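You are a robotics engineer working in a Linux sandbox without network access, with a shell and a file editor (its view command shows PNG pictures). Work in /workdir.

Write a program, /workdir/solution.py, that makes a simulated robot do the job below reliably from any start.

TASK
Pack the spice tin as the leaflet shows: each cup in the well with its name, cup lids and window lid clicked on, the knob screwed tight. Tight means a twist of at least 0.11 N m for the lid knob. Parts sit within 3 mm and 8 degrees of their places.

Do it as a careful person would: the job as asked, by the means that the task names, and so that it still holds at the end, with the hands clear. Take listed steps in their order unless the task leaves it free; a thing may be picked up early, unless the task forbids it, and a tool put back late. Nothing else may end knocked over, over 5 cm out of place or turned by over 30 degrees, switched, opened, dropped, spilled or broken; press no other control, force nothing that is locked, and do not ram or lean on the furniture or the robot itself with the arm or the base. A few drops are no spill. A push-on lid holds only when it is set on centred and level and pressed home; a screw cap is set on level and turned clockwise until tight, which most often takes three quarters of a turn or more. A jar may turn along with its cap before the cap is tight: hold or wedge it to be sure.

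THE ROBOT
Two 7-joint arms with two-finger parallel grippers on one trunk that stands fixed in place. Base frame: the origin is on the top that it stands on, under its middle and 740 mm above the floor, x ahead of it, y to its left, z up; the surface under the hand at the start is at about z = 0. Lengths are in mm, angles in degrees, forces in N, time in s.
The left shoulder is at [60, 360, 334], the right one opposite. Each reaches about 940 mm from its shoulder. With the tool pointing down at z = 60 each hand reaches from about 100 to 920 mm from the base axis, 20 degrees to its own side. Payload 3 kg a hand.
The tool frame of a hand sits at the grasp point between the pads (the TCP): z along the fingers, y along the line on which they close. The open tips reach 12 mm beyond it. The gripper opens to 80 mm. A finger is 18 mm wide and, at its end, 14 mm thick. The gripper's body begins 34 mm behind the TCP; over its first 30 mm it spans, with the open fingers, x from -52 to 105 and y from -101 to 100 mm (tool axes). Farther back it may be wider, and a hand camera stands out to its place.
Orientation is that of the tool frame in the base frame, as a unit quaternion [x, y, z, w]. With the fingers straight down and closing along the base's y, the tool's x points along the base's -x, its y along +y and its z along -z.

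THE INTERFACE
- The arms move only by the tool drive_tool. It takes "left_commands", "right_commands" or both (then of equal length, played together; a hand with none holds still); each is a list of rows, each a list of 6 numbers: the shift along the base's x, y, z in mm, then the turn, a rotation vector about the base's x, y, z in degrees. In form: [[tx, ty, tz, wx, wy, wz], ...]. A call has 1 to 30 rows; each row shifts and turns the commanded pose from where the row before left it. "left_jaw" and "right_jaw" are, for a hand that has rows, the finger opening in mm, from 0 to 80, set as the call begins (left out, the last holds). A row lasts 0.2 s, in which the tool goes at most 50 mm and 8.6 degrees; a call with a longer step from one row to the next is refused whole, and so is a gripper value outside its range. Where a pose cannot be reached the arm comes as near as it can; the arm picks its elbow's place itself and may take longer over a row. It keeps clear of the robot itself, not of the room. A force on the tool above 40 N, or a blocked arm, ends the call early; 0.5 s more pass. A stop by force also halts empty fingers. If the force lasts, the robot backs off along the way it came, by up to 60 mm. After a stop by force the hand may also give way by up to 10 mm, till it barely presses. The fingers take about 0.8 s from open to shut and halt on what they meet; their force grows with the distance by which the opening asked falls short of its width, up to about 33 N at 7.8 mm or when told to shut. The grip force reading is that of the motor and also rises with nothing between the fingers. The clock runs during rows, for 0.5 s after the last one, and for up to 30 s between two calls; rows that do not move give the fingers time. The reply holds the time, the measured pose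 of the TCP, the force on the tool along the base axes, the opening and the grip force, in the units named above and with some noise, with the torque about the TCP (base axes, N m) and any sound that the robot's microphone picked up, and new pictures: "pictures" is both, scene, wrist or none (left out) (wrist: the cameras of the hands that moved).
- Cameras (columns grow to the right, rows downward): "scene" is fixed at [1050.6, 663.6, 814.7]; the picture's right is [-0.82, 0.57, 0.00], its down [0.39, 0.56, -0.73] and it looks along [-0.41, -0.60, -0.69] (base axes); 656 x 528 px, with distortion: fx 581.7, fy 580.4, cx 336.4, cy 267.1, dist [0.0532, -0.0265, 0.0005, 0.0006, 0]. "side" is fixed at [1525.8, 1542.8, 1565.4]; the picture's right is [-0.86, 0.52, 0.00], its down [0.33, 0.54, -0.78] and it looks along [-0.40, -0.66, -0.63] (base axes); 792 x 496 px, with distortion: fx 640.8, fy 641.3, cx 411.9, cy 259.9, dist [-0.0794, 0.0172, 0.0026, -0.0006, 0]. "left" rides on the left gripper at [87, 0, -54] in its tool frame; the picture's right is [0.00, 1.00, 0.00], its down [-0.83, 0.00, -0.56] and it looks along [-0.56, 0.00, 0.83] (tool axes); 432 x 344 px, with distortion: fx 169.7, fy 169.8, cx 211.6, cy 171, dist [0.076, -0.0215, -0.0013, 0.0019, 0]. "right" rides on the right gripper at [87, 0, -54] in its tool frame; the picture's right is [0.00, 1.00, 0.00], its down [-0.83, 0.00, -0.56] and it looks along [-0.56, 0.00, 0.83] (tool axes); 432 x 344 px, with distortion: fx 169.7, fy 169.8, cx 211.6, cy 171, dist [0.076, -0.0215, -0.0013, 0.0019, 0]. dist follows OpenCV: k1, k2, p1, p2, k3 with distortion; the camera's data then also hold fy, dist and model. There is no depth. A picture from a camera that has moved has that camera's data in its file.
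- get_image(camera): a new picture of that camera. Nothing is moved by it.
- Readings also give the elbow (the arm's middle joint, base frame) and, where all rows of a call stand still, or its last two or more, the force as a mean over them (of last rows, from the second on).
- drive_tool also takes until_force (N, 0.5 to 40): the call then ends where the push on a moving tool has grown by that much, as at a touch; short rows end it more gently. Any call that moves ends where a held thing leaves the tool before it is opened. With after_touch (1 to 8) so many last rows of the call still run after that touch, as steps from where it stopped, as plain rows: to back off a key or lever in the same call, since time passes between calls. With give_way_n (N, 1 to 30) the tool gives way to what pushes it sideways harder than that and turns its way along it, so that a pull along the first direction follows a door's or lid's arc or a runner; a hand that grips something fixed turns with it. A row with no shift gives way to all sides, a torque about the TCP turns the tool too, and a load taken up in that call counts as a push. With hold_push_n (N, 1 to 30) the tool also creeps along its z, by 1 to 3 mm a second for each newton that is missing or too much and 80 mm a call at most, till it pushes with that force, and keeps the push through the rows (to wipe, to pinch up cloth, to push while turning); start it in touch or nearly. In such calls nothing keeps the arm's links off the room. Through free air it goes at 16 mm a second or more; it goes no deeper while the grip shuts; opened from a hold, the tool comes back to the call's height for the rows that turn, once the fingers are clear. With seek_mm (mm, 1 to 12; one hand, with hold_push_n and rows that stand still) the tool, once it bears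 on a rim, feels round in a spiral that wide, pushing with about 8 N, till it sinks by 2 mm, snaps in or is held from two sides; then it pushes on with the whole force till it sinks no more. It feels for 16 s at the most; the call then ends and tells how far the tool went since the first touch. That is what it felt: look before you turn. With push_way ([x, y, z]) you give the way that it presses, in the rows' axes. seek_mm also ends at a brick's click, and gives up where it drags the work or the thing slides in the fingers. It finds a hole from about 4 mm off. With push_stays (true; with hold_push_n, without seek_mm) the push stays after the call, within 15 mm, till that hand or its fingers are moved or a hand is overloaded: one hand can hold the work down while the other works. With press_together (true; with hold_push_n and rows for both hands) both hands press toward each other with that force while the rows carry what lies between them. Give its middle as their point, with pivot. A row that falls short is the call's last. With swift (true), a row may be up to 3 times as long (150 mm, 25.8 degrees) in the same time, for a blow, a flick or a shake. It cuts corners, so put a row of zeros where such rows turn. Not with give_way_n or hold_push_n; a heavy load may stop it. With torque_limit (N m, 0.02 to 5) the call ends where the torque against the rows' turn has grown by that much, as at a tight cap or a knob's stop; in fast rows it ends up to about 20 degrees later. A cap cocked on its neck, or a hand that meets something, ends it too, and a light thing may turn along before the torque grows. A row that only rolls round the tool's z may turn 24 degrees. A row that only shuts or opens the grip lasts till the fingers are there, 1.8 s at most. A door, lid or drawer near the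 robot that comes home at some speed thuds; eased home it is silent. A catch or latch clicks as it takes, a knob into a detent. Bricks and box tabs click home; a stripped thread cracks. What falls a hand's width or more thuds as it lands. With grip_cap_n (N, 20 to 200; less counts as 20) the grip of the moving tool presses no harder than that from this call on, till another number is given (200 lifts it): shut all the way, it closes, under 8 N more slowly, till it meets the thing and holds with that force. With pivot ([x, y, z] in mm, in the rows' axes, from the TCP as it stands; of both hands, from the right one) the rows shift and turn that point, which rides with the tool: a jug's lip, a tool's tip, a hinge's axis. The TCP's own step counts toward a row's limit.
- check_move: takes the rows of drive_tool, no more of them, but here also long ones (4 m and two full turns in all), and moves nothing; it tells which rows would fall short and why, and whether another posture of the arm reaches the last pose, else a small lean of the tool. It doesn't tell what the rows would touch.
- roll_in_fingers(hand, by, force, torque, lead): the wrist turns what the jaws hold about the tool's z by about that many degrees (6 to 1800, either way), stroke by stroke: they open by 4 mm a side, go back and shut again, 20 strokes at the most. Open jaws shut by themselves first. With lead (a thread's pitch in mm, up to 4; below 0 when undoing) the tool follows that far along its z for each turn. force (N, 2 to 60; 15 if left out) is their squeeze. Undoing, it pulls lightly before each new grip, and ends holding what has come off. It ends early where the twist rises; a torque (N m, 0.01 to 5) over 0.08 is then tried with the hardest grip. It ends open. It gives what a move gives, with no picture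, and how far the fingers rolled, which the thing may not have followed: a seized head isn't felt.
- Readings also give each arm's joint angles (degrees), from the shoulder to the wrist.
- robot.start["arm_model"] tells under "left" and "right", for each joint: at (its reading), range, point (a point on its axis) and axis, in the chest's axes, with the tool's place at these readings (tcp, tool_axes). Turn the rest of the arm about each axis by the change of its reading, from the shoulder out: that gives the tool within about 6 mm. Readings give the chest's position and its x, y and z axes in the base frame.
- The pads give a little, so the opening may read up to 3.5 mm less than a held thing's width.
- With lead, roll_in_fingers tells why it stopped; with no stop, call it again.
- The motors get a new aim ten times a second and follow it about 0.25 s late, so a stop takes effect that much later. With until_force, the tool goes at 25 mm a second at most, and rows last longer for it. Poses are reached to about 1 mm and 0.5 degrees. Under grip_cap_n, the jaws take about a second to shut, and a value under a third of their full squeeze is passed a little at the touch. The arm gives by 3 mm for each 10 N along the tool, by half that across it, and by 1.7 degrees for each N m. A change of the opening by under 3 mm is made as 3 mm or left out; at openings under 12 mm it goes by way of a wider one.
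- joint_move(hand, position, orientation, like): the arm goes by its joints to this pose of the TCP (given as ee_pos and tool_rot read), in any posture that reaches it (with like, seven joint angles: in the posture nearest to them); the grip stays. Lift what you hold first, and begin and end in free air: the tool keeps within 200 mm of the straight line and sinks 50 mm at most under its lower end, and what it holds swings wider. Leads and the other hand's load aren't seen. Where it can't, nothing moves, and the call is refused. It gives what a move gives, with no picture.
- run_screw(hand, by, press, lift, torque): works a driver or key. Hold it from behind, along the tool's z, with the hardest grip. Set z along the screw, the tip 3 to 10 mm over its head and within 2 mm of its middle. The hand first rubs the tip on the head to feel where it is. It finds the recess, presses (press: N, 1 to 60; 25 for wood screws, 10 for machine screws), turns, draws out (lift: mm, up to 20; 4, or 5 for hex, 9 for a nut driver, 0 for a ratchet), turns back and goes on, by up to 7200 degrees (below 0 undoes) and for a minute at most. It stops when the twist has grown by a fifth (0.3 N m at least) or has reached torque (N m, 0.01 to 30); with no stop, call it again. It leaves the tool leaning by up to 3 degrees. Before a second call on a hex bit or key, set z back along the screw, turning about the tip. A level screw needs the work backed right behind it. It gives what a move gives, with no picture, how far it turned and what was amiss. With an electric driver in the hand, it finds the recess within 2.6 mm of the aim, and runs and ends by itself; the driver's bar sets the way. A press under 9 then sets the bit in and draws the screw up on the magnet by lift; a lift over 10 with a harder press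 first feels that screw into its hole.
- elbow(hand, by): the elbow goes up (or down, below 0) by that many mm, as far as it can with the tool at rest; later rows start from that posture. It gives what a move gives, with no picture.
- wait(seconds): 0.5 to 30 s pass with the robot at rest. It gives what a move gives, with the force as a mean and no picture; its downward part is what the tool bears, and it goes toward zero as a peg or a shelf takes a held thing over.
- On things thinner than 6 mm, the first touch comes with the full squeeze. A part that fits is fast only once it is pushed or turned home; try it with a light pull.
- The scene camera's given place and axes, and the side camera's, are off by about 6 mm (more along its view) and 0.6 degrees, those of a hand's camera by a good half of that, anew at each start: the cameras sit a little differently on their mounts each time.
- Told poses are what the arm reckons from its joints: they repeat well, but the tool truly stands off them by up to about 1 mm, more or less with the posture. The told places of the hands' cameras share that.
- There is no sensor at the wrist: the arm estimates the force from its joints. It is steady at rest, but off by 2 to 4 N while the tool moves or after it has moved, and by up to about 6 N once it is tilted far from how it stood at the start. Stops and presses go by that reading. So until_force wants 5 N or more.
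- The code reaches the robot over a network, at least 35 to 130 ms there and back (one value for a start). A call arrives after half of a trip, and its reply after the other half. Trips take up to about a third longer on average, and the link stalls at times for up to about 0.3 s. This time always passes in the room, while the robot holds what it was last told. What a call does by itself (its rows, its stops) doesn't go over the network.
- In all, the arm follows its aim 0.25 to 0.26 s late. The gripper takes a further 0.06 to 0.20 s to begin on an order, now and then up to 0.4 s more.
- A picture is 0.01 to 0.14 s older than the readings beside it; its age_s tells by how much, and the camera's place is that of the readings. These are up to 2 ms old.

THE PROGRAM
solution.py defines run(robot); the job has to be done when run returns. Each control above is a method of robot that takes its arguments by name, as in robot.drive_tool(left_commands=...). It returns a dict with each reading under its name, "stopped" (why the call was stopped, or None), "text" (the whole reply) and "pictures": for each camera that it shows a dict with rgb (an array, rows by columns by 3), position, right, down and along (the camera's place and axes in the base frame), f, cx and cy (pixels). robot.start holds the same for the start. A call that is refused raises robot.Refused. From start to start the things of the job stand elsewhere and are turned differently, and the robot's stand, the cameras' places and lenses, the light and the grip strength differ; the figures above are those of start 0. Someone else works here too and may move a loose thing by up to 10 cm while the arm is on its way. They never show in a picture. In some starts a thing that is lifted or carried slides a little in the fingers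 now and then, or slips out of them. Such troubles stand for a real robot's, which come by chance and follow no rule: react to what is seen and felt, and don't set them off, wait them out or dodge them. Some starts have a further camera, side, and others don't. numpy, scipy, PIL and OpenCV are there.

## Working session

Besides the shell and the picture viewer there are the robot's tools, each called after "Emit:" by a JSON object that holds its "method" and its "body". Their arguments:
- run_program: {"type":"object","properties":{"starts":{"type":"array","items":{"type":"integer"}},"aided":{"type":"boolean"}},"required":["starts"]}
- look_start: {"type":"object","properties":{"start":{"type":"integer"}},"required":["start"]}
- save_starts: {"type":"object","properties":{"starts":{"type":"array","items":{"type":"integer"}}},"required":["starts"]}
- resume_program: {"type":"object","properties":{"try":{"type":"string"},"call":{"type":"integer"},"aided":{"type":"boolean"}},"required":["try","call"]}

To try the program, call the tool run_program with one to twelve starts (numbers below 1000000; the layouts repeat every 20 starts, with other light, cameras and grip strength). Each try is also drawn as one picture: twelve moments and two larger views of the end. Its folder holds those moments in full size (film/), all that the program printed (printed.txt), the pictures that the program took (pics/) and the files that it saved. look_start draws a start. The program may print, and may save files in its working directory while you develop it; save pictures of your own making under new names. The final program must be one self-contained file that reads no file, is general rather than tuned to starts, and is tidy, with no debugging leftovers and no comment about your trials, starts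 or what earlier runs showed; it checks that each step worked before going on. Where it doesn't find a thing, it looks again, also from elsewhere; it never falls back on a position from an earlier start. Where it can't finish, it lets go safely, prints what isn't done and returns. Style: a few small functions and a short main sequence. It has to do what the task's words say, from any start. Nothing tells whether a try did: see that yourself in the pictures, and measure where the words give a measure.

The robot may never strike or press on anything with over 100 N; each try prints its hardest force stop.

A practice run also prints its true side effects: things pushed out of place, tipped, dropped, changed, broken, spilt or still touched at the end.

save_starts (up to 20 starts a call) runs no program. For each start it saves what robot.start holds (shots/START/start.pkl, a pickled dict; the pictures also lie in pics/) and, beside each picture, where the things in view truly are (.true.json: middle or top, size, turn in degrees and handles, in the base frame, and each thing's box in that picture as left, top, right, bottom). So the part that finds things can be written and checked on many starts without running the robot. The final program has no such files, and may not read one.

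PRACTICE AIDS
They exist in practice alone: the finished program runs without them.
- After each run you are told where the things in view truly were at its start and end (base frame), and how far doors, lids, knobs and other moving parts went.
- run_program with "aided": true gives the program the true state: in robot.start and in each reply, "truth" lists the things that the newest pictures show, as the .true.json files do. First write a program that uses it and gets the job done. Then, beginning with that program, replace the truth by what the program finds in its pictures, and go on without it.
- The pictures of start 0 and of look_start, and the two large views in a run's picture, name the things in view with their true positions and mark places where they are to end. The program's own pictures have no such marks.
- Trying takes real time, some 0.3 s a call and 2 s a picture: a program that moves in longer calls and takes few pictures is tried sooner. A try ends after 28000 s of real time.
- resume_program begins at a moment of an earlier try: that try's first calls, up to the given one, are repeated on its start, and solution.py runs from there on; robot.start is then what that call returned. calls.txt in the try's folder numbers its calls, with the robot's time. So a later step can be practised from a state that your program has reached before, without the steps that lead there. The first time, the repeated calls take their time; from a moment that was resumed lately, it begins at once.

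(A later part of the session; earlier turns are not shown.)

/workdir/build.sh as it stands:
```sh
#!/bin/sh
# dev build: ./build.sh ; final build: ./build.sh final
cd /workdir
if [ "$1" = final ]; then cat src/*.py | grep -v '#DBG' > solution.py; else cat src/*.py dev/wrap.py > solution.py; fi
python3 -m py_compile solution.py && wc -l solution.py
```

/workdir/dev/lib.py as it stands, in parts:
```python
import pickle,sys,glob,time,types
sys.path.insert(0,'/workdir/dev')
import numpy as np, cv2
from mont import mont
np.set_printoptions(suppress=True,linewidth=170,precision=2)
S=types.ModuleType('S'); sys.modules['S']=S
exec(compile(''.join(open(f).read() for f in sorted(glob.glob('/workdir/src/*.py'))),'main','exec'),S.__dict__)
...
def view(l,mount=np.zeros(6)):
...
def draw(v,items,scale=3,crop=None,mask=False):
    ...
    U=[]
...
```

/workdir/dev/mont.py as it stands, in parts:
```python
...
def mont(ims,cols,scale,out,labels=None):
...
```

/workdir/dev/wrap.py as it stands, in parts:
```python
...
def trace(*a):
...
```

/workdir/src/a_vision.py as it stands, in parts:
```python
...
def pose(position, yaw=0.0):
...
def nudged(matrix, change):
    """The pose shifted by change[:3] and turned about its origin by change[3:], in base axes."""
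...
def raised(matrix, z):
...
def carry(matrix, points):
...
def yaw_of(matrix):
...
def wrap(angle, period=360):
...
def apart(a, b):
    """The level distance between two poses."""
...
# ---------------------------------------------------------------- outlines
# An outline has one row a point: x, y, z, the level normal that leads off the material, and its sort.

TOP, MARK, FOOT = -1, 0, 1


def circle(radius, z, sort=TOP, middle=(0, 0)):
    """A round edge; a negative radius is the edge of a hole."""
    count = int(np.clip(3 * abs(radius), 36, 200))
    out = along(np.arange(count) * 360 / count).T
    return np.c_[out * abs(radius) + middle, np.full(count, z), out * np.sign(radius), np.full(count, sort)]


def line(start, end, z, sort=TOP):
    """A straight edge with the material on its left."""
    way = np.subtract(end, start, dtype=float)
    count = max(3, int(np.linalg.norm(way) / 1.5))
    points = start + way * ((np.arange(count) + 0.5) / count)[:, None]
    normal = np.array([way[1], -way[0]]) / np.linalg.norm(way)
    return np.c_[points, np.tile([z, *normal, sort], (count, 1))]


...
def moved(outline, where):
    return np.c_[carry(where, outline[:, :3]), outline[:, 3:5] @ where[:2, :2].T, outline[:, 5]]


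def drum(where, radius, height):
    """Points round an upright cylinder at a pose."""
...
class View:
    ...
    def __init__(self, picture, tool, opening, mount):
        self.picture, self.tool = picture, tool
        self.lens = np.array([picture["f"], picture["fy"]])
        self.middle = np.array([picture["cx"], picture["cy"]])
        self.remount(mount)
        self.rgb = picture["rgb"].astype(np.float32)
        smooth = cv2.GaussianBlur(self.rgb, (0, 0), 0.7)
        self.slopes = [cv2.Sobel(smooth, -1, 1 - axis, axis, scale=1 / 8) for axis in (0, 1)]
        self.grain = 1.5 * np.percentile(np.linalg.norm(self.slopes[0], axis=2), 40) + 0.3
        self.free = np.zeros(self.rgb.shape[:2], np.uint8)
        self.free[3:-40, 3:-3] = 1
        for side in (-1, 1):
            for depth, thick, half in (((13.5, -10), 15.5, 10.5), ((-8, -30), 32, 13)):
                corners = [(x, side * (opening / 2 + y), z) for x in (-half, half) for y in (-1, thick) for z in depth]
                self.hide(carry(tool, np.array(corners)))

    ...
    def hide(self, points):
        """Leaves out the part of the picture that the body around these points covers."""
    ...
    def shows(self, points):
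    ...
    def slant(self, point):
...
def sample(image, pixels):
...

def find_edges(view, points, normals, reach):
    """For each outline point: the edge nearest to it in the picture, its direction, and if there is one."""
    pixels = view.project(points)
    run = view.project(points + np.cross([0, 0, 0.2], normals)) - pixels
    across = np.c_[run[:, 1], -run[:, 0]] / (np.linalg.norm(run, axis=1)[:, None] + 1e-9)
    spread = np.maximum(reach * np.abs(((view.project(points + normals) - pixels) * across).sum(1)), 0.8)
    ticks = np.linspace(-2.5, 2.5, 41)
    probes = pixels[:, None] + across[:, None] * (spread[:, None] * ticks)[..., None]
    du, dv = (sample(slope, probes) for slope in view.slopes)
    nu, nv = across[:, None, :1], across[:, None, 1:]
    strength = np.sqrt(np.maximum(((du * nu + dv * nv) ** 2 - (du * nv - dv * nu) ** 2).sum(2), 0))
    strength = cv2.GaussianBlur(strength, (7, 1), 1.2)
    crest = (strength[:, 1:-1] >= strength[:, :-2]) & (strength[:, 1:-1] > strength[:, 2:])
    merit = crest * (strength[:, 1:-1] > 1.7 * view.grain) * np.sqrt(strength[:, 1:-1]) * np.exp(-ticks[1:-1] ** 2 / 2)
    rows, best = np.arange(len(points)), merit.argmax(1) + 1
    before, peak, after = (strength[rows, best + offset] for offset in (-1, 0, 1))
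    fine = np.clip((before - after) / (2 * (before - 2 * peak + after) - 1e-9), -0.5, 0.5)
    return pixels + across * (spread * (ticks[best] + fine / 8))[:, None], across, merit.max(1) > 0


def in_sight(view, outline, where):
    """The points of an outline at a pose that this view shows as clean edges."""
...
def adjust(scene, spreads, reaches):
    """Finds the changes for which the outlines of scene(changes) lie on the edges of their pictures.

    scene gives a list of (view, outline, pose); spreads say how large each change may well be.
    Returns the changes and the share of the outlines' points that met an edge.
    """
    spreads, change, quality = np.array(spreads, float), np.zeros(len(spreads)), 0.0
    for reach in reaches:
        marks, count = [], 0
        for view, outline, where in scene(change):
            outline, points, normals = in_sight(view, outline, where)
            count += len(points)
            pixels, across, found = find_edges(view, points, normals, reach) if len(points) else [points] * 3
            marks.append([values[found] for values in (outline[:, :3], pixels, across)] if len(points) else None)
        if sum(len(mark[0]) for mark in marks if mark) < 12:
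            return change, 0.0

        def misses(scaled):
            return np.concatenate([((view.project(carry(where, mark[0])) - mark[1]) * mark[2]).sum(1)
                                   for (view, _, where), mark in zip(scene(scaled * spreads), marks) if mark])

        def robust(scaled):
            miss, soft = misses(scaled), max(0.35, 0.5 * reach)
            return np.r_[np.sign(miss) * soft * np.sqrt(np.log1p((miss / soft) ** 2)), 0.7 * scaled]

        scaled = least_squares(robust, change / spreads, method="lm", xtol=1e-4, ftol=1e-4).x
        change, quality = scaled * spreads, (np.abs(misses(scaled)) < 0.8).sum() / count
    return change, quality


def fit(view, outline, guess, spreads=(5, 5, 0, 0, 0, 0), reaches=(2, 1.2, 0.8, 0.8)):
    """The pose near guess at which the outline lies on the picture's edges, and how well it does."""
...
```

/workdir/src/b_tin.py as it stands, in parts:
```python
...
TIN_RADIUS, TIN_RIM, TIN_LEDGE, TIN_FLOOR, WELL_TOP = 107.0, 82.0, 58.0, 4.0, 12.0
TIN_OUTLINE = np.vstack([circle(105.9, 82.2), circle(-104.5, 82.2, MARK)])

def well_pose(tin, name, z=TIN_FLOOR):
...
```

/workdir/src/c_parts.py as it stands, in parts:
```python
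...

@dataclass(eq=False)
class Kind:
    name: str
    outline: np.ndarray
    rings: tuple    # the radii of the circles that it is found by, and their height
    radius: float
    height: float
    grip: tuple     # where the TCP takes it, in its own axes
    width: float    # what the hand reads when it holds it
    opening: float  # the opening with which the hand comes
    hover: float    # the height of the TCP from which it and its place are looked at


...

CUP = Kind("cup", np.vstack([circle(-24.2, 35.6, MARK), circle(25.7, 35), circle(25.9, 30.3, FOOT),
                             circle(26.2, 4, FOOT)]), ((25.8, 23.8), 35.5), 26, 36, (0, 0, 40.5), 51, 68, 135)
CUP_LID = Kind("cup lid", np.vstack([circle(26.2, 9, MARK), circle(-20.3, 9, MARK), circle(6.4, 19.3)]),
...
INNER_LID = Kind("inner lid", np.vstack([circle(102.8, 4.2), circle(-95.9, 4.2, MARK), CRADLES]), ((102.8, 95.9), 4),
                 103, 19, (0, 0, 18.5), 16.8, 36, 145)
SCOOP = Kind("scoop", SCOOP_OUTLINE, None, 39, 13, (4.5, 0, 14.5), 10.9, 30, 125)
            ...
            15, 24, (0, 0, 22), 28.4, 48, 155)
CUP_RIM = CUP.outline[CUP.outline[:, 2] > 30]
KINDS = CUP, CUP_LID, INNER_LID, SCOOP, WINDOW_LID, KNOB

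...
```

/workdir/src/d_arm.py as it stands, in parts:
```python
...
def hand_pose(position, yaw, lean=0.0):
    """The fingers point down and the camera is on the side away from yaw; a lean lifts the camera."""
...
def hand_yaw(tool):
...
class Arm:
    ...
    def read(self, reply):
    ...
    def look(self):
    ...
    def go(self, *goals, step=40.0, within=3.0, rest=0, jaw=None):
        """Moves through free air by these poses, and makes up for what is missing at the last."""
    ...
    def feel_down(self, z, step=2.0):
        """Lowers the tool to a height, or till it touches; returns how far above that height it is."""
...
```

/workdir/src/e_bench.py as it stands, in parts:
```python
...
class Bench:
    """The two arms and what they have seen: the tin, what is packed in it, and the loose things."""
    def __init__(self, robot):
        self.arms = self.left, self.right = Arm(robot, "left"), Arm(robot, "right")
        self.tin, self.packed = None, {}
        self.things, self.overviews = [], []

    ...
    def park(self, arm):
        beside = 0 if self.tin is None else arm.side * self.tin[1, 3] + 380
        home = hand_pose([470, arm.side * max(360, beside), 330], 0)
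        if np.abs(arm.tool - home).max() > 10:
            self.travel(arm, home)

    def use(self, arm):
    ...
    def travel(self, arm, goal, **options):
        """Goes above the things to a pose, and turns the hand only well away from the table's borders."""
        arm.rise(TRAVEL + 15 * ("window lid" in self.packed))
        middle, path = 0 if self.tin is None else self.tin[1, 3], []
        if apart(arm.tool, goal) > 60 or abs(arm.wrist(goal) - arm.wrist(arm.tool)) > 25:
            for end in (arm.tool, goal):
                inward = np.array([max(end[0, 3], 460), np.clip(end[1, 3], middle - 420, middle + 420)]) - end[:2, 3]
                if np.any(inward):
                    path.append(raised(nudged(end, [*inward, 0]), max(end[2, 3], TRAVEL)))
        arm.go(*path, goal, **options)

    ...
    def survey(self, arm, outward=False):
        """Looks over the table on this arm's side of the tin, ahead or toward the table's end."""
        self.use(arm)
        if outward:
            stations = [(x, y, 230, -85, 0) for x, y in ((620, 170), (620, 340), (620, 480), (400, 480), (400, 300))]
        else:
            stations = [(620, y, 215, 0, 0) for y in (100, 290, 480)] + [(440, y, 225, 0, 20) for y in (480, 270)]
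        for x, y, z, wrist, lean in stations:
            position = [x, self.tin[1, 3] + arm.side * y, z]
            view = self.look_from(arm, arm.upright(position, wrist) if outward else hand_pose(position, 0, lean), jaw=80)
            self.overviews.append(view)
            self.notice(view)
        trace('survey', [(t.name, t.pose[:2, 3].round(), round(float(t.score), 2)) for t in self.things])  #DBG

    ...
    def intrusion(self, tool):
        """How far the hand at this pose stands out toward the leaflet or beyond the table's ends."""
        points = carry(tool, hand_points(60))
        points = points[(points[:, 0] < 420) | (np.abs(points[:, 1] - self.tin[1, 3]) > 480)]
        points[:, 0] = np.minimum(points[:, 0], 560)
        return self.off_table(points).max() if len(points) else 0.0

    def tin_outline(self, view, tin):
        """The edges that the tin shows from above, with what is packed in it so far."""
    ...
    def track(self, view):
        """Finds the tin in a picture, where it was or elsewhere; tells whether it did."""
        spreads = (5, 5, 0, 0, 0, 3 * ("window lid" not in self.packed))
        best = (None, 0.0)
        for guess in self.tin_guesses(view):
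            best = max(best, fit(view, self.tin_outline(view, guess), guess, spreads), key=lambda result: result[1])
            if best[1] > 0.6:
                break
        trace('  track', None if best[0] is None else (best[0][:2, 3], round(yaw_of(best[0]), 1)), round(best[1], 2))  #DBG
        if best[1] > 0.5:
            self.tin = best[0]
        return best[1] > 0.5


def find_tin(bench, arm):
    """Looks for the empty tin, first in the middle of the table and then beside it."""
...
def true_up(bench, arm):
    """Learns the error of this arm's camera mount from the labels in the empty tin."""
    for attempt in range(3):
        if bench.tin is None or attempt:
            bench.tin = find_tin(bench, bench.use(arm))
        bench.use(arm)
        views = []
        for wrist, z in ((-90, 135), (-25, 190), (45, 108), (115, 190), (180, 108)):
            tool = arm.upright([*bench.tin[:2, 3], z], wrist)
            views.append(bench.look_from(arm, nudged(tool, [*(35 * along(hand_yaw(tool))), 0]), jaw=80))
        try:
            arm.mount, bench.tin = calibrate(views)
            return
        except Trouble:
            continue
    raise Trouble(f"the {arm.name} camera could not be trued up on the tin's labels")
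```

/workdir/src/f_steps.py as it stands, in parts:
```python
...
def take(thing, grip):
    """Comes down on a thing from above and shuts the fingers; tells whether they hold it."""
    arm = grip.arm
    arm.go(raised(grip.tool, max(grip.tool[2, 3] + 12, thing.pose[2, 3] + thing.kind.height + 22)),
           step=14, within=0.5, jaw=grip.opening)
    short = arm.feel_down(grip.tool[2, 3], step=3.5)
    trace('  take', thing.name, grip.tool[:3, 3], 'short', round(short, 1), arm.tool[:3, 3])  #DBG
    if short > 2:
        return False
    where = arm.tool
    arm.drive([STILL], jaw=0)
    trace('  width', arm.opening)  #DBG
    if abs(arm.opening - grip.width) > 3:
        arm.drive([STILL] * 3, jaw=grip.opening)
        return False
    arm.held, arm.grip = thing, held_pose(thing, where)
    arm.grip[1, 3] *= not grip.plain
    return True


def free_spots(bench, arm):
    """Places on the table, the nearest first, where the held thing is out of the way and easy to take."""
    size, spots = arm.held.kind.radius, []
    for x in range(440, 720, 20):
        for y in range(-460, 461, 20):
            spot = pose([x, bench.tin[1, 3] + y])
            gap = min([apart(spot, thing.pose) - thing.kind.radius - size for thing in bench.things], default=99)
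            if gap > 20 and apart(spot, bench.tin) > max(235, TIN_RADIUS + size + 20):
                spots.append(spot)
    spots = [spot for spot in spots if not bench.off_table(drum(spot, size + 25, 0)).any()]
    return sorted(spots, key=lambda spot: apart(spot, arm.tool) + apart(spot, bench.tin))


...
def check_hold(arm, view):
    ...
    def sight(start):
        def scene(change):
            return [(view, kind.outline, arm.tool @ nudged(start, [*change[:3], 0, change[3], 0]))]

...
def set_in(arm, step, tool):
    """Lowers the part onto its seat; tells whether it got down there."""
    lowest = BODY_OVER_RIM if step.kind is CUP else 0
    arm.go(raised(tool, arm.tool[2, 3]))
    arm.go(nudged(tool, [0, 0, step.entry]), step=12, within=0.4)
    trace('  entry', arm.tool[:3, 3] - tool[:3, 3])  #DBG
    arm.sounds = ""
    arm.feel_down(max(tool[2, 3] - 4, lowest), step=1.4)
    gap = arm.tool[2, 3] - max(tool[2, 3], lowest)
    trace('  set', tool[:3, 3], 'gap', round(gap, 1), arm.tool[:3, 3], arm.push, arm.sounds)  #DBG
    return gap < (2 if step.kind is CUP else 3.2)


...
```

View /workdir/v/a.png

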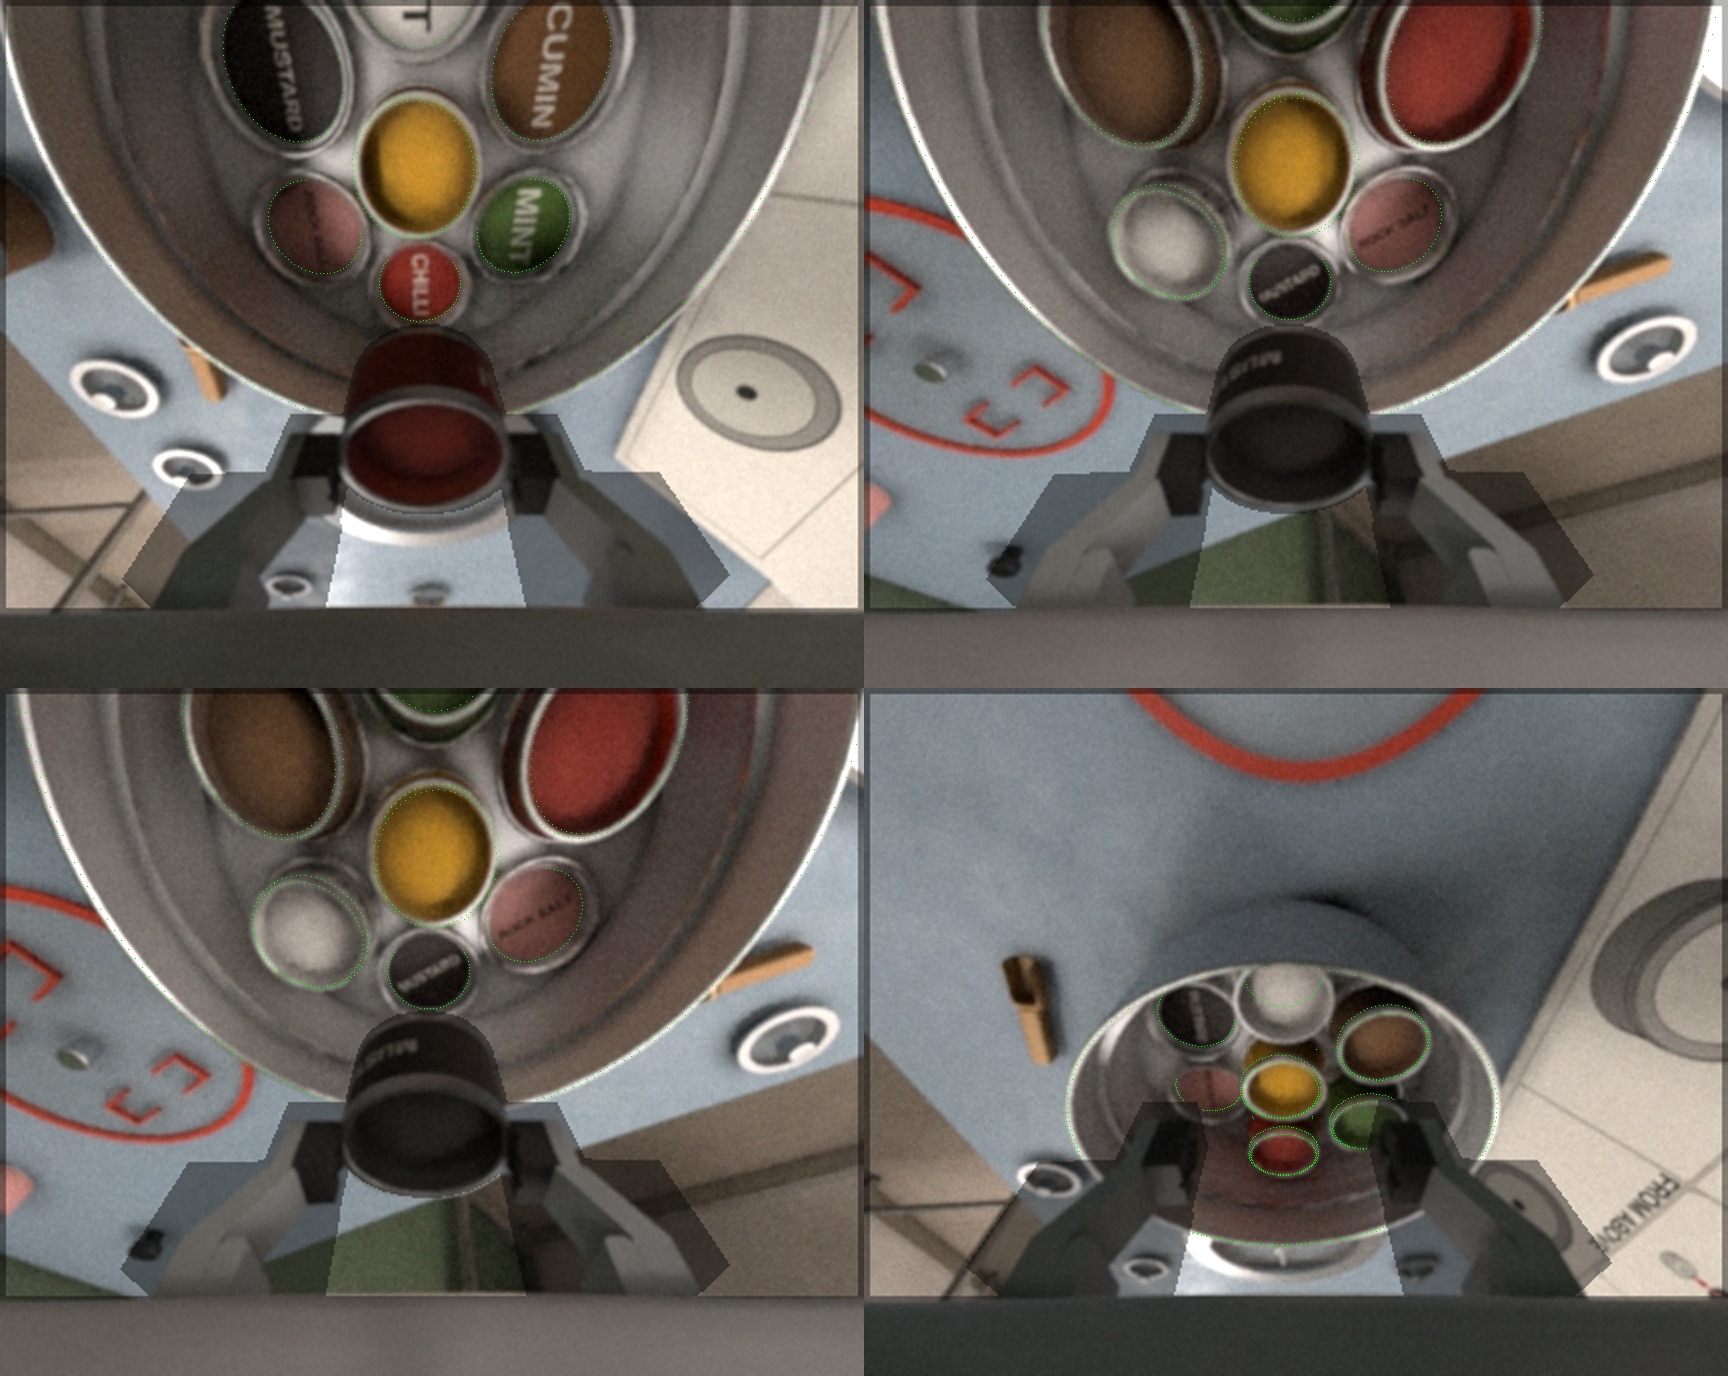

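```bash
cd /workdir && python3 - <<'EOF'
import re
p='src/a_vision.py'; s=open(p).read()
s=s.replace('''# An outline has one row a point: x, y, z, the level normal that leads off the material, and its sort.

TOP, MARK, FOOT = -1, 0, 1
''','''# An outline has one row a point: x, y, z, the level normal that leads off the material, from which side
# it is seen (a top edge from behind, a foot from in front, a mark from any), and if it is a thin bright line.

TOP, MARK, FOOT = -1, 0, 1
''')
s=s.replace('''def circle(radius, z, sort=TOP, middle=(0, 0)):''','''def circle(radius, z, sort=TOP, middle=(0, 0), bright=False):''')
s=s.replace('''np.full(count, z), out * np.sign(radius), np.full(count, sort)]''','''np.full(count, z), out * np.sign(radius),
                 np.tile([sort, bright], (count, 1))]''')
s=s.replace('''np.tile([z, *normal, sort], (count, 1))''','''np.tile([z, *normal, sort, 0], (count, 1))''')
s=s.replace('''outline[:, 3:5] @ where[:2, :2].T, outline[:, 5]]''','''outline[:, 3:5] @ where[:2, :2].T, outline[:, 5:]]''')
s=s.replace('''        self.grain = 1.5''','''        self.grey = smooth.mean(2)
        self.grain = 1.5''')
s=s.replace('''def find_edges(view, points, normals, reach):
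    """For each outline point: the edge nearest to it in the picture, its direction, and if there is one."""''','''def find_edges(view, points, normals, bright, reach):
    """For each outline point: the edge or line nearest to it in the picture, its direction, and if there is one."""''')
s=s.replace('''    strength = cv2.GaussianBlur(strength, (7, 1), 1.2)
''','''    left, middle, right = (sample(view.grey, probes + shift * across[:, None]) for shift in (-2.5, 0, 2.5))
    ridge = (middle - (left + right) / 2) * (middle > np.maximum(left, right))
    strength = cv2.GaussianBlur(np.where(bright[:, None] > 0, ridge, strength), (7, 1), 1.2)
''')
s=s.replace('''find_edges(view, points, normals, reach) if len(points)''','''find_edges(view, points, normals, outline[:, 6], reach) if len(points)''')
open(p,'w').write(s)
EOF
cat > dev/t.py <<'EOF'
from lib import *
L=pickle.load(open('runs/015_start30/log.pkl','rb'))
def rim(rf,zf,rn,zn): return np.vstack([S.circle(rf,zf,S.TOP,bright=True),S.circle(rn,zn,S.FOOT,bright=True)])
data=[]
for i,l in enumerate(L):
    if i<16: continue
    v=view(l,l['mount'])
    if l['held']: v.hide(S.drum(v.tool@l['grip'],27,36))
    for t in l['truth']:
        if t['name'].endswith(' cup') and t['centre'][2]<30:
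            T=S.pose([*t['centre'][:2],t['centre'][2]-18])
            if v.slant(T[:3,3])<1.0 and v.shows(S.drum(T,26,36)).mean()>0.8: data.append((i,t['name'],v,T))
print(len(data))
for par in [(25,35.7,25,33),(25,35,25,33),(25,35,25,34),(25,34,25,33),(25,33,25,33),(24.8,35,25.2,33)]:
  for foot in (0,1):
    o=rim(*par)
    if foot: o=np.vstack([o,S.circle(26.2,4,S.FOOT)])
    R=[]
    for i,n,v,T in data:
        if foot and T[2,3]>1: continue
        d=v.eye[:2]-T[:2,3]; d/=np.linalg.norm(d)
        W,q=S.fit(v,o,S.nudged(T,[*(d*2),0]))
        e=W[:2,3]-T[:2,3]; R.append([e@d,e@[-d[1],d[0]],q,T[2,3]>1])
    R=np.array(R)
    for k in (0,1):
        r=R[R[:,3]==k]
        if len(r): print(par,foot,'tin' if k else 'table',len(r),r[:,:3].mean(0),r[:,:3].std(0),np.percentile(r[:,2],[0,10]))
EOF
python3 dev/t.py
```

```text
118
(25, 35.7, 25, 33) 0 table 81 [-0.19 -1.21  0.9 ] [1.35 0.82 0.18] [0.29 0.55]
(25, 35.7, 25, 33) 0 tin 37 [-0.58 -0.62  0.85] [1.45 1.13 0.21] [0.33 0.54]
(25, 35.7, 25, 33) 1 table 81 [-0.23 -1.2   0.83] [0.65 0.83 0.16] [0.32 0.64]
(25, 35, 25, 33) 0 table 81 [-0.41 -1.21  0.9 ] [1.44 0.83 0.19] [0.29 0.58]
(25, 35, 25, 33) 0 tin 37 [-0.75 -0.61  0.85] [1.52 1.11 0.2 ] [0.33 0.54]
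(25, 35, 25, 33) 1 table 81 [-0.53 -1.21  0.82] [0.75 0.83 0.14] [0.34 0.66]
(25, 35, 25, 34) 0 table 81 [-0.2  -1.26  0.9 ] [1.3  0.99 0.19] [0.22 0.58]
(25, 35, 25, 34) 0 tin 37 [-0.61 -0.61  0.85] [1.4 1.1 0.2] [0.34 0.54]
(25, 35, 25, 34) 1 table 81 [-0.29 -1.2   0.84] [0.68 0.82 0.15] [0.34 0.64]
(25, 34, 25, 33) 0 table 81 [-0.68 -1.22  0.9 ] [1.57 0.85 0.19] [0.29 0.55]
(25, 34, 25, 33) 0 tin 37 [-1.   -0.61  0.82] [1.66 1.08 0.2 ] [0.36 0.51]
(25, 34, 25, 33) 1 table 81 [-0.79 -1.18  0.8 ] [0.89 0.82 0.13] [0.35 0.66]
(25, 33, 25, 33) 0 table 81 [-0.85 -1.23  0.84] [1.69 0.9  0.19] [0.29 0.54]
(25, 33, 25, 33) 0 tin 37 [-1.36 -0.5   0.75] [1.66 1.11 0.18] [0.36 0.55]
(25, 33, 25, 33) 1 table 81 [-0.86 -1.15  0.73] [0.97 0.83 0.13] [0.35 0.57]
(24.8, 35, 25.2, 33) 0 table 81 [-0.64 -1.23  0.89] [1.45 0.8  0.18] [0.29 0.57]
(24.8, 35, 25.2, 33) 0 tin 37 [-0.94 -0.6   0.82] [1.54 1.12 0.2 ] [0.33 0.51]
(24.8, 35, 25.2, 33) 1 table 81 [-0.74 -1.23  0.8 ] [0.77 0.81 0.13] [0.35 0.65]
```

```bash
cd /workdir && cat > dev/t.py <<'EOF'
from lib import *
L=pickle.load(open('runs/015_start30/log.pkl','rb'))
def rim(rf,zf,rn,zn): return np.vstack([S.circle(rf,zf,S.TOP,bright=True),S.circle(rn,zn,S.FOOT,bright=True)])
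o=rim(25,35.7,25,33); o2=np.vstack([o,S.circle(26.2,4,S.FOOT)])
for i,l in enumerate(L):
    if i<20 or i>60: continue
    v=view(l,l['mount'])
    if l['held']: v.hide(S.drum(v.tool@l['grip'],27,36))
    out=[]
    for t in l['truth']:
        if t['name'].endswith(' cup') and t['centre'][2]<30:
            T=S.pose([*t['centre'][:2],t['centre'][2]-18])
            if v.slant(T[:3,3])<.8 and v.shows(S.drum(T,26,36)).mean()>0.8:
                W,q=S.fit(v,o if T[2,3]>1 else o2,T)
                out.append(f"{t['name'][:4]}{'*' if T[2,3]>1 else ''} {(W-T)[0,3]:.1f},{(W-T)[1,3]:.1f} q{q:.2f}")
    print(i,round(S.hand_yaw(v.tool)),round(v.tool[2,3]),' | '.join(out))
EOF
python3 dev/t.py
```

```text
20 0 225 rock 1.3,1.2 q0.33
21 10 136 turm -0.2,1.4 q0.96 | chil -0.6,1.1 q0.96 | must -1.5,0.8 q0.81
22 10 230 turm -0.5,1.1 q0.85 | chil -0.7,0.5 q1.00 | must -1.6,0.5 q0.89
23 10 135 turm -0.2,1.3 q0.95 | chil -0.5,0.9 q1.00 | must -1.5,0.7 q0.82
24 27 134 
25 27 135 turm* -0.1,0.7 q1.00
26 0 215 mint -0.3,0.6 q0.84 | salt 0.7,0.8 q0.76 | must 0.8,-0.1 q0.64
27 0 215 chil 0.1,1.2 q0.65 | mint -1.6,1.7 q0.97 | must -0.4,0.4 q0.90 | rock 2.0,0.3 q0.34
28 0 215 chil -0.5,1.6 q0.97 | rock -0.2,0.3 q0.71
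29 0 225 rock 0.8,1.6 q0.78
30 0 225 rock 2.2,1.3 q0.41
31 -10 136 chil -0.1,1.2 q0.96 | must -0.9,1.4 q0.79
32 86 135 turm* -0.4,0.2 q0.94
33 87 136 turm* -0.6,0.1 q0.96 | chil* -1.2,1.0 q0.99
34 30 134 mint -1.1,0.6 q0.97 | must 0.1,-0.2 q0.72
35 30 230 mint -1.3,0.3 q0.84 | salt -0.7,1.0 q0.76 | must 0.1,-0.3 q0.83
36 30 135 mint -1.2,0.8 q0.94 | must 0.0,0.1 q0.77
37 30 230 mint -1.4,0.7 q0.89 | salt -0.6,1.5 q0.75 | must 0.2,-0.1 q0.81
38 30 136 mint -1.2,0.6 q0.96 | must -0.1,-0.2 q0.71
39 -213 135 turm* -0.4,1.0 q1.00 | chil* -1.4,1.5 q0.99
40 -213 135 turm* -0.4,0.8 q1.00 | chil* -1.4,1.4 q1.00 | mint* -1.2,0.9 q0.82
41 50 135 cumi -1.2,0.2 q0.98 | salt -0.1,-0.3 q0.76
42 -154 135 turm* -0.6,0.9 q0.98 | mint* -1.1,0.7 q0.97
43 -153 135 turm* -0.7,0.8 q1.00 | mint* -1.2,0.7 q0.95 | cumi* -1.0,-0.3 q0.95
44 40 136 salt -0.6,0.5 q0.91
45 40 135 salt -0.6,0.9 q0.83
46 40 230 turm* -3.5,0.8 q0.97 | salt -0.6,0.6 q0.97
47 0 135 salt -0.4,1.0 q0.96 | must 0.5,-0.0 q0.60
48 0 230 salt -0.4,1.0 q0.94 | must 0.4,-0.3 q0.67
49 0 135 salt -0.4,1.0 q0.96 | must 0.5,-0.0 q0.58
50 87 136 
51 87 135 cumi* -1.9,1.2 q1.00 | salt* -1.5,1.2 q0.78
52 20 135 must -0.1,0.6 q0.88
53 20 230 must -0.4,0.2 q0.83
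54 20 134 must -0.2,0.3 q0.96
55 20 230 must -0.4,0.3 q0.84
56 20 135 must -0.1,0.4 q0.94
57 20 230 must -0.1,0.5 q0.83
58 20 135 must -0.2,0.5 q0.91
59 -33 135 turm* -1.0,0.3 q0.85 | salt* -0.3,2.2 q0.56
60 -33 136 turm* -1.2,0.4 q0.86 | salt* -0.2,2.1 q0.57
```

```bash
cd /workdir && tail -12 runs/015_start30/calls.txt | cut -c1-330; cat > dev/t.py <<'EOF'
from lib import *
L=pickle.load(open('runs/015_start30/log.pkl','rb'))
for i in (44,45): print([(t['name'],t['centre'],t['yaw']) for t in L[i]['truth'] if t['name']=='salt cup'])
EOF
python3 dev/t.py
```

```text
211 299.8 s get_image
212 302.5 s drive_tool
213 302.5 s get_image
214 305.3 s drive_tool
215 305.4 s get_image
216 312.7 s drive_tool
217 314.1 s drive_tool
218 317.4 s drive_tool
219 319.0 s drive_tool
220 320.9 s drive_tool
221 323.3 s drive_tool
222 324.1 s drive_tool
[('salt cup', [723.0, -191.0, 18.0], 82.0)]
[('salt cup', [669.0, -217.0, 18.0], 82.0)]
```

View /workdir/runs/015_start30/film.png

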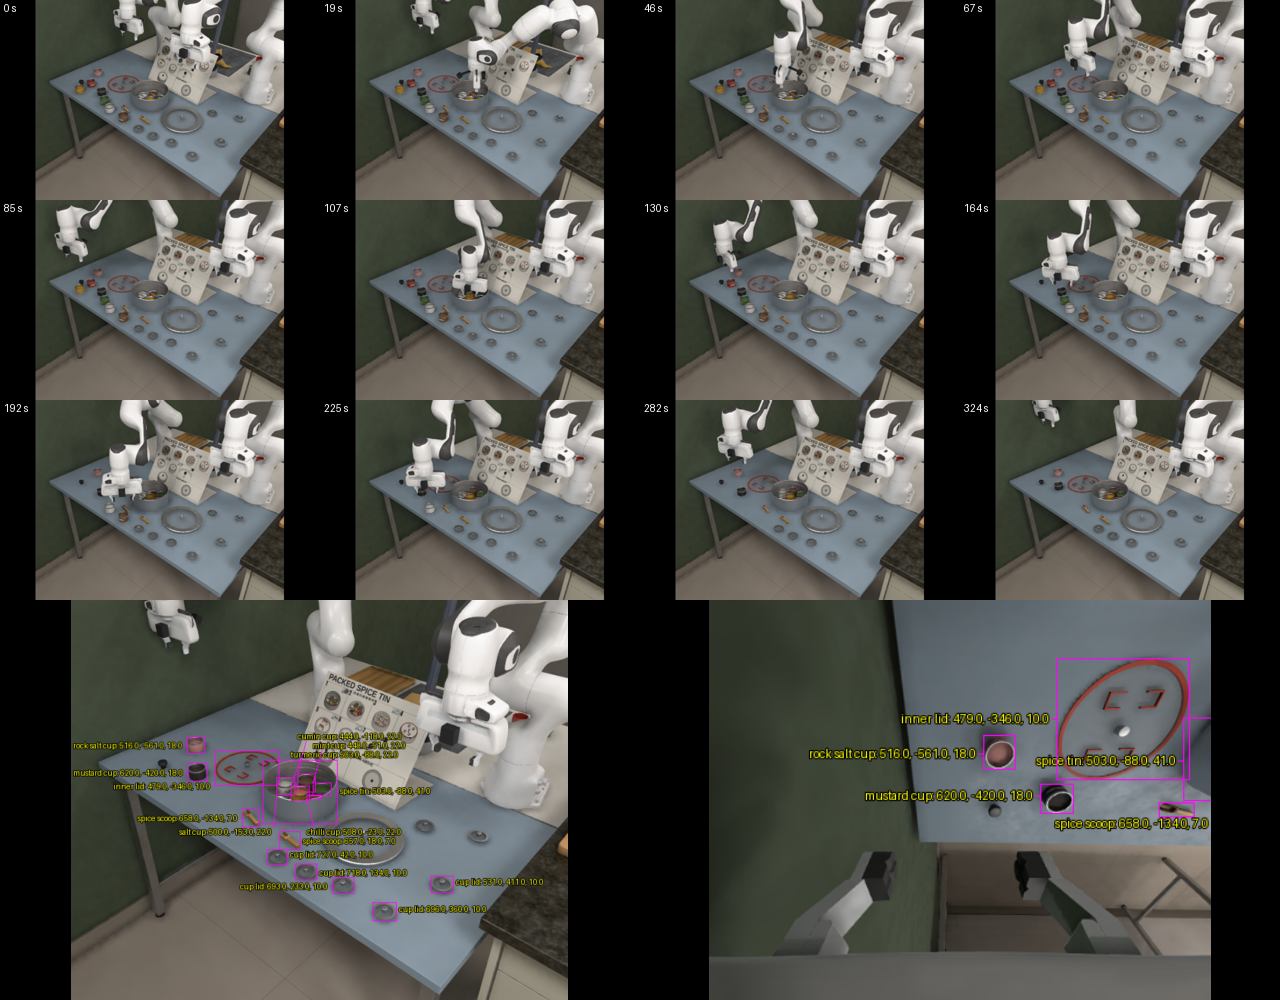

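```bash
cd /workdir && python3 - <<'EOF'
p='src/b_tin.py'; s=open(p).read()
s=s.replace('''TIN_OUTLINE = np.vstack([circle(105.9, 82.2), circle(-104.5, 82.2, MARK)])''','''TIN_OUTLINE = circle(105.2, TIN_RIM, MARK, bright=True)''')
open(p,'w').write(s)
p='src/c_parts.py'; s=open(p).read()
s=s.replace('''CUP = Kind("cup", np.vstack([circle(-24.2, 35.6, MARK), circle(25.7, 35), circle(25.9, 30.3, FOOT),
                             circle(26.2, 4, FOOT)]), ((25.8, 23.8), 35.5), 26, 36, (0, 0, 40.5), 51, 68, 135)''','''CUP_RIM = np.vstack([circle(25, 35.7, TOP, bright=True), circle(25, 33, FOOT, bright=True)])

CUP = Kind("cup", np.vstack([CUP_RIM, circle(26.2, 4, FOOT)]), ((25.8, 23.8), 35.5), 26, 36, (0, 0, 40.5), 51, 68, 135)''')
s=s.replace('''CUP_RIM = CUP.outline[CUP.outline[:, 2] > 30]\n''','')
open(p,'w').write(s)
p='src/a_vision.py'; s=open(p).read()
s=s.replace('''            outline, points, normals = in_sight(view, outline, where)
            count += len(points)
''','''            least = len(outline) / 4
            outline, points, normals = in_sight(view, outline, where)
            count += max(len(points), least)
''')
open(p,'w').write(s)
EOF
cat > dev/t.py <<'EOF'
from lib import *
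L=pickle.load(open('runs/015_start30/log.pkl','rb'))
old=np.vstack([S.circle(-24.2, 35.6, S.MARK), S.circle(25.7, 35), S.circle(25.9, 30.3, S.FOOT), S.circle(26.2, 4, S.FOOT)])
g0=np.linalg.inv(S.hand_pose([0,0,40.5],0))
ims=[]
for i,l in enumerate(L):
    if i<20: continue
    v=view(l,l['mount'])
    T=S.pose([502.3,-87.0],86.5)
    if S.apart(v.tool,T)>100: continue
    s=f"{i} "
    if l['held']:
        for o in (old,S.CUP.outline):
            c,q=S.adjust(lambda c:[(v,o,v.tool@S.nudged(g0,[*c[:3],0,c[3],0]))],(2,.5,1.5,2),(1.5,1,.6,.6))
            s+=f" hold {c} {q:.2f}"
        t=[t for t in l['truth'] if t['name'].endswith(' cup') and t['centre'][2]>50][0]
        s+=f" true {S.carry(np.linalg.inv(v.tool),np.array(t['centre']))-[0,0,22.5]} {t['tilt']}"
        ims.append(draw(v,[(o,v.tool@S.nudged(g0,[*c[:3],0,c[3],0]))],4,440))
        v.hide(S.drum(v.tool@l['grip'],27,36))
    B=S.Bench.__new__(S.Bench); B.packed={k:S.well_pose(np.eye(4),k) for k in l['packed']}
    W,q=S.fit(v,B.tin_outline(v,T),T,(5,5,0,0,0,3))
    s+=f" tin {W[:2,3]} {S.yaw_of(W):.1f} {q:.2f}"
    W,q=S.fit(v,S.TIN_OUTLINE,T)
    s+=f" rim {W[:2,3]} {q:.2f}"
    print(s)
mont(ims[:6],3,1,'v/a.png')
EOF
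python3 dev/t.py
```

```text
24  hold [ 1.05  0.42 -1.12  0.68] 0.81 hold [ 1.64  0.24 -2.16  2.7 ] 0.70 true [-0.09 -0.59 -0.3 ] 0 tin [501.6  -87.08] 87.0 0.67 rim [501.02 -87.55] 0.53
25  tin [501.78 -87.44] 86.9 0.57 rim [502.67 -86.58] 0.66
32  hold [-0.35  0.06  0.23  0.77] 0.78 hold [ 1.14  0.2  -1.57  2.83] 0.86 true [ 0.11 -0.94 -0.3 ] 1 tin [502.67 -87.75] 86.8 0.82 rim [503.03 -86.94] 0.77
33  tin [502.56 -87.86] 86.8 0.68 rim [502.93 -86.72] 0.77
39  hold [ 0.62  0.16 -0.04  0.61] 0.81 hold [ 1.52  0.07 -1.36  2.56] 0.64 true [1.89 0.14 0.59] 0 tin [502.73 -87.03] 86.8 0.79 rim [502.39 -86.31] 0.67
40  tin [502.7  -87.18] 86.7 0.70 rim [502.61 -86.55] 0.75
42  hold [ 1.14  0.21 -0.63  0.05] 0.83 hold [ 0.44 -0.02  1.28  0.44] 0.58 true [0.39 0.11 1.2 ] 0 tin [502.51 -87.05] 86.7 0.79 rim [502.31 -86.47] 0.79
43  tin [502.36 -86.98] 86.6 0.71 rim [502.38 -86.5 ] 0.88
50  hold [ 1.49  0.12 -0.7   0.91] 0.65 hold [ 1.46  0.31 -1.41  2.45] 0.67 true [ 1.15 -0.99  0.19] 0 tin [501.79 -87.34] 86.5 0.74 rim [501.85 -87.31] 0.76
51  tin [501.7  -87.19] 86.3 0.69 rim [501.85 -87.26] 0.76
59  hold [-0.49  0.42  1.2   1.18] 0.79 hold [-0.75  0.42  0.25 -1.72] 0.74 true [-1.08  0.24 -0.39] 0 tin [502.17 -87.62] 86.9 0.57 rim [502.37 -86.93] 0.86
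60  hold [-0.23  0.36  1.46  0.94] 0.81 hold [-0.19  0.33  0.18 -1.74] 0.73 true [-0.39  0.46  0.31] 1 tin [501.94 -87.43] 86.9 0.52 rim [502.07 -86.68] 0.78
61  hold [-0.53  0.68  1.4   0.94] 0.73 hold [-0.59  0.68  0.86 -0.68] 0.80 true [-0.85  0.21 -0.48] 0 tin [502.61 -87.6 ] 86.9 0.74 rim [502.49 -86.96] 1.00
62  hold [-0.83  0.47  1.5   0.93] 0.78 hold [-0.85  0.44  0.23 -1.98] 0.78 true [-0.4   0.05  0.11] 0 tin [502.33 -87.42] 86.9 0.55 rim [502.45 -86.74] 0.87
63  hold [-0.18  0.61  1.21  0.89] 0.78 hold [-0.19  0.54  0.57 -0.62] 0.77 true [-0.75  0.3   0.22] 1 tin [502.47 -87.93] 86.9 0.79 rim [502.49 -87.39] 0.94
```

View /workdir/v/a.png

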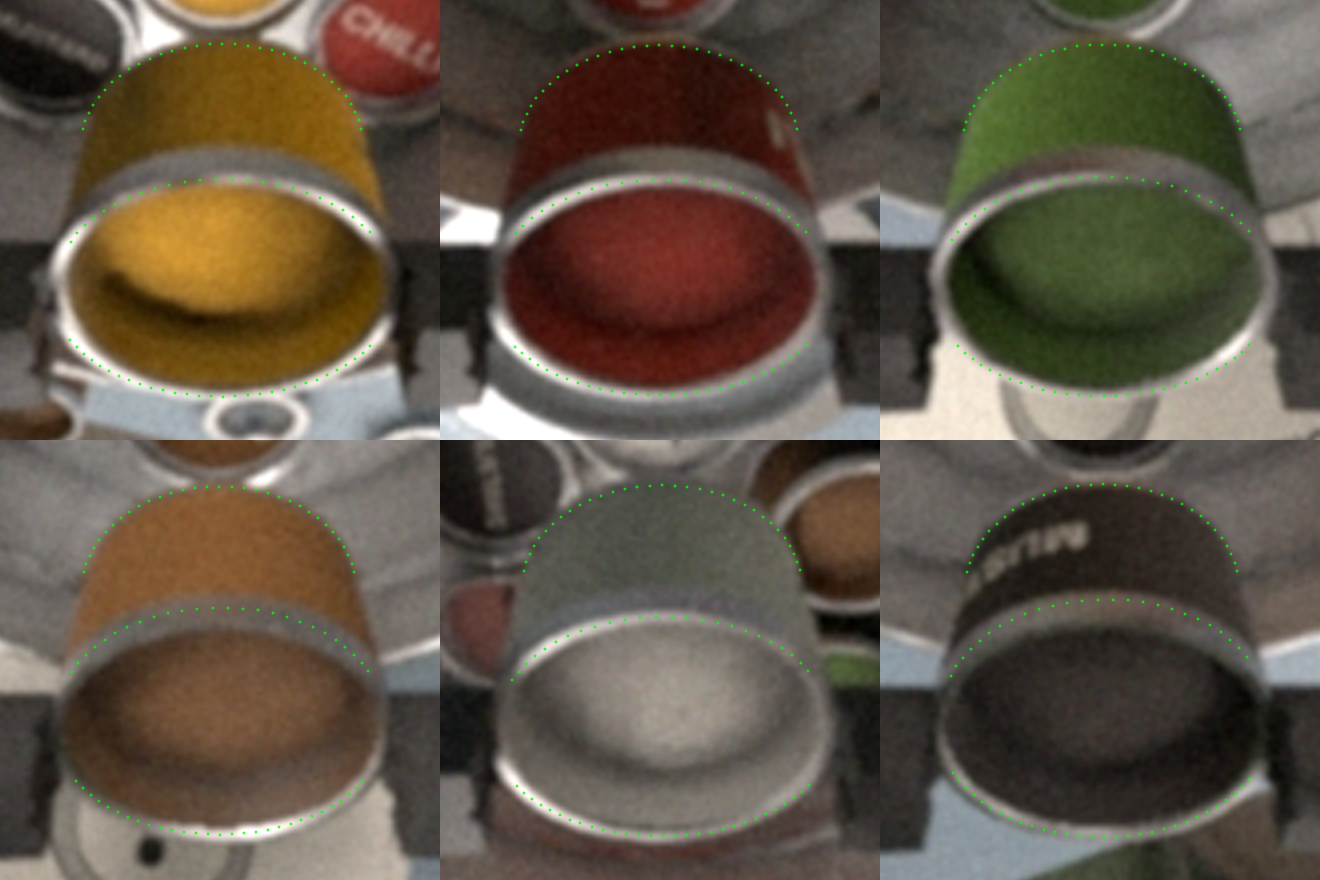

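```bash
cd /workdir && python3 - <<'EOF'
p='src/c_parts.py'; s=open(p).read()
s=s.replace('''    hover: float    # the height of the TCP from which it and its place are looked at
''','''    hover: float    # the height of the TCP from which it and its place are looked at
''')
s=s.replace('''
CUP = Kind(''','''CUP_CLOSE = np.vstack([circle(-24.2, 35.6, MARK), circle(25.7, 35), circle(25.9, 30.3, FOOT), circle(26.2, 4, FOOT)])

CUP = Kind(''')
s=s.replace('''@dataclass(eq=False)
class Thing:''','''def close_outline(kind):
    """The outline of a part as it looks between the fingers."""
    return CUP_CLOSE if kind is CUP else kind.outline


@dataclass(eq=False)
class Thing:''')
open(p,'w').write(s)

p='src/e_bench.py'; s=open(p).read()
s=s.replace('''        self.tin, self.packed = None, {}
''','''        self.tin, self.packed, self.middle = None, {}, 0.0
''')
s=s.replace('''        beside = 0 if self.tin is None else arm.side * self.tin[1, 3] + 380
        home = hand_pose([470, arm.side * max(360, beside), 330], 0)''','''        home = hand_pose([470, arm.side * max(360, arm.side * self.middle + 380), 330], 0)''')
s=s.replace('''middle, path = 0 if self.tin is None else self.tin[1, 3], []''','''middle, path = self.middle, []''')
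s=s.replace('''position = [x, self.tin[1, 3] + arm.side * y, z]''','''position = [x, self.middle + arm.side * y, z]''')
s=s.replace('''np.abs(points[:, 1] - self.tin[1, 3]) > 480''','''np.abs(points[:, 1] - self.middle) > 480''')
s=s.replace('''            bench.tin = find_tin(bench, bench.use(arm))
''','''            bench.tin = find_tin(bench, bench.use(arm))
            bench.middle = bench.middle or bench.tin[1, 3]
''')
s=s.replace('''            if best[1] > 0.6:
                break''','''            if best[1] > 0.55:
                break''')
s=s.replace('''        if best[1] > 0.5:
            self.tin = best[0]
        return best[1] > 0.5''','''        if best[1] > 0.45:
            self.tin = best[0]
        return best[1] > 0.45''')
open(p,'w').write(s)

p='src/f_steps.py'; s=open(p).read()
s=s.replace('''           step=14, within=0.5, jaw=grip.opening)
''','''           step=14, within=0.7, rest=2, jaw=grip.opening)
    spreads = (3, 3, 0, 0, 0, 3 * (thing.kind in (SCOOP, INNER_LID)))
    where, quality = fit(arm.look(), close_outline(thing.kind), thing.pose, spreads, (1.5, 1, 0.6))
    trace('  second', (where - thing.pose)[:2, 3], round(wrap(yaw_of(where) - yaw_of(thing.pose)), 1), round(quality, 2))  #DBG
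    if quality < 0.3:
        return False
''')
s=s.replace("spot = pose([x, bench.tin[1, 3] + y])","spot = pose([x, bench.middle + y])")
s=s.replace("return [(view, kind.outline, arm.tool @","return [(view, close_outline(kind), arm.tool @")
s=s.replace('''    arm.go(raised(tool, arm.tool[2, 3]))
    arm.go(nudged(tool, [0, 0, step.entry]), step=12, within=0.4)
''','''    arm.go(raised(tool, arm.tool[2, 3]))
    if arm.feel_down(tool[2, 3] + step.entry, step=5) > 3:
        return False
    arm.go(nudged(tool, [0, 0, step.entry]), within=0.4)
''')
open(p,'w').write(s)
p='dev/wrap.py'; s=open(p).read()
open(p,'w').write(s)
EOF
./build.sh
```

```text
1187 solution.py
```

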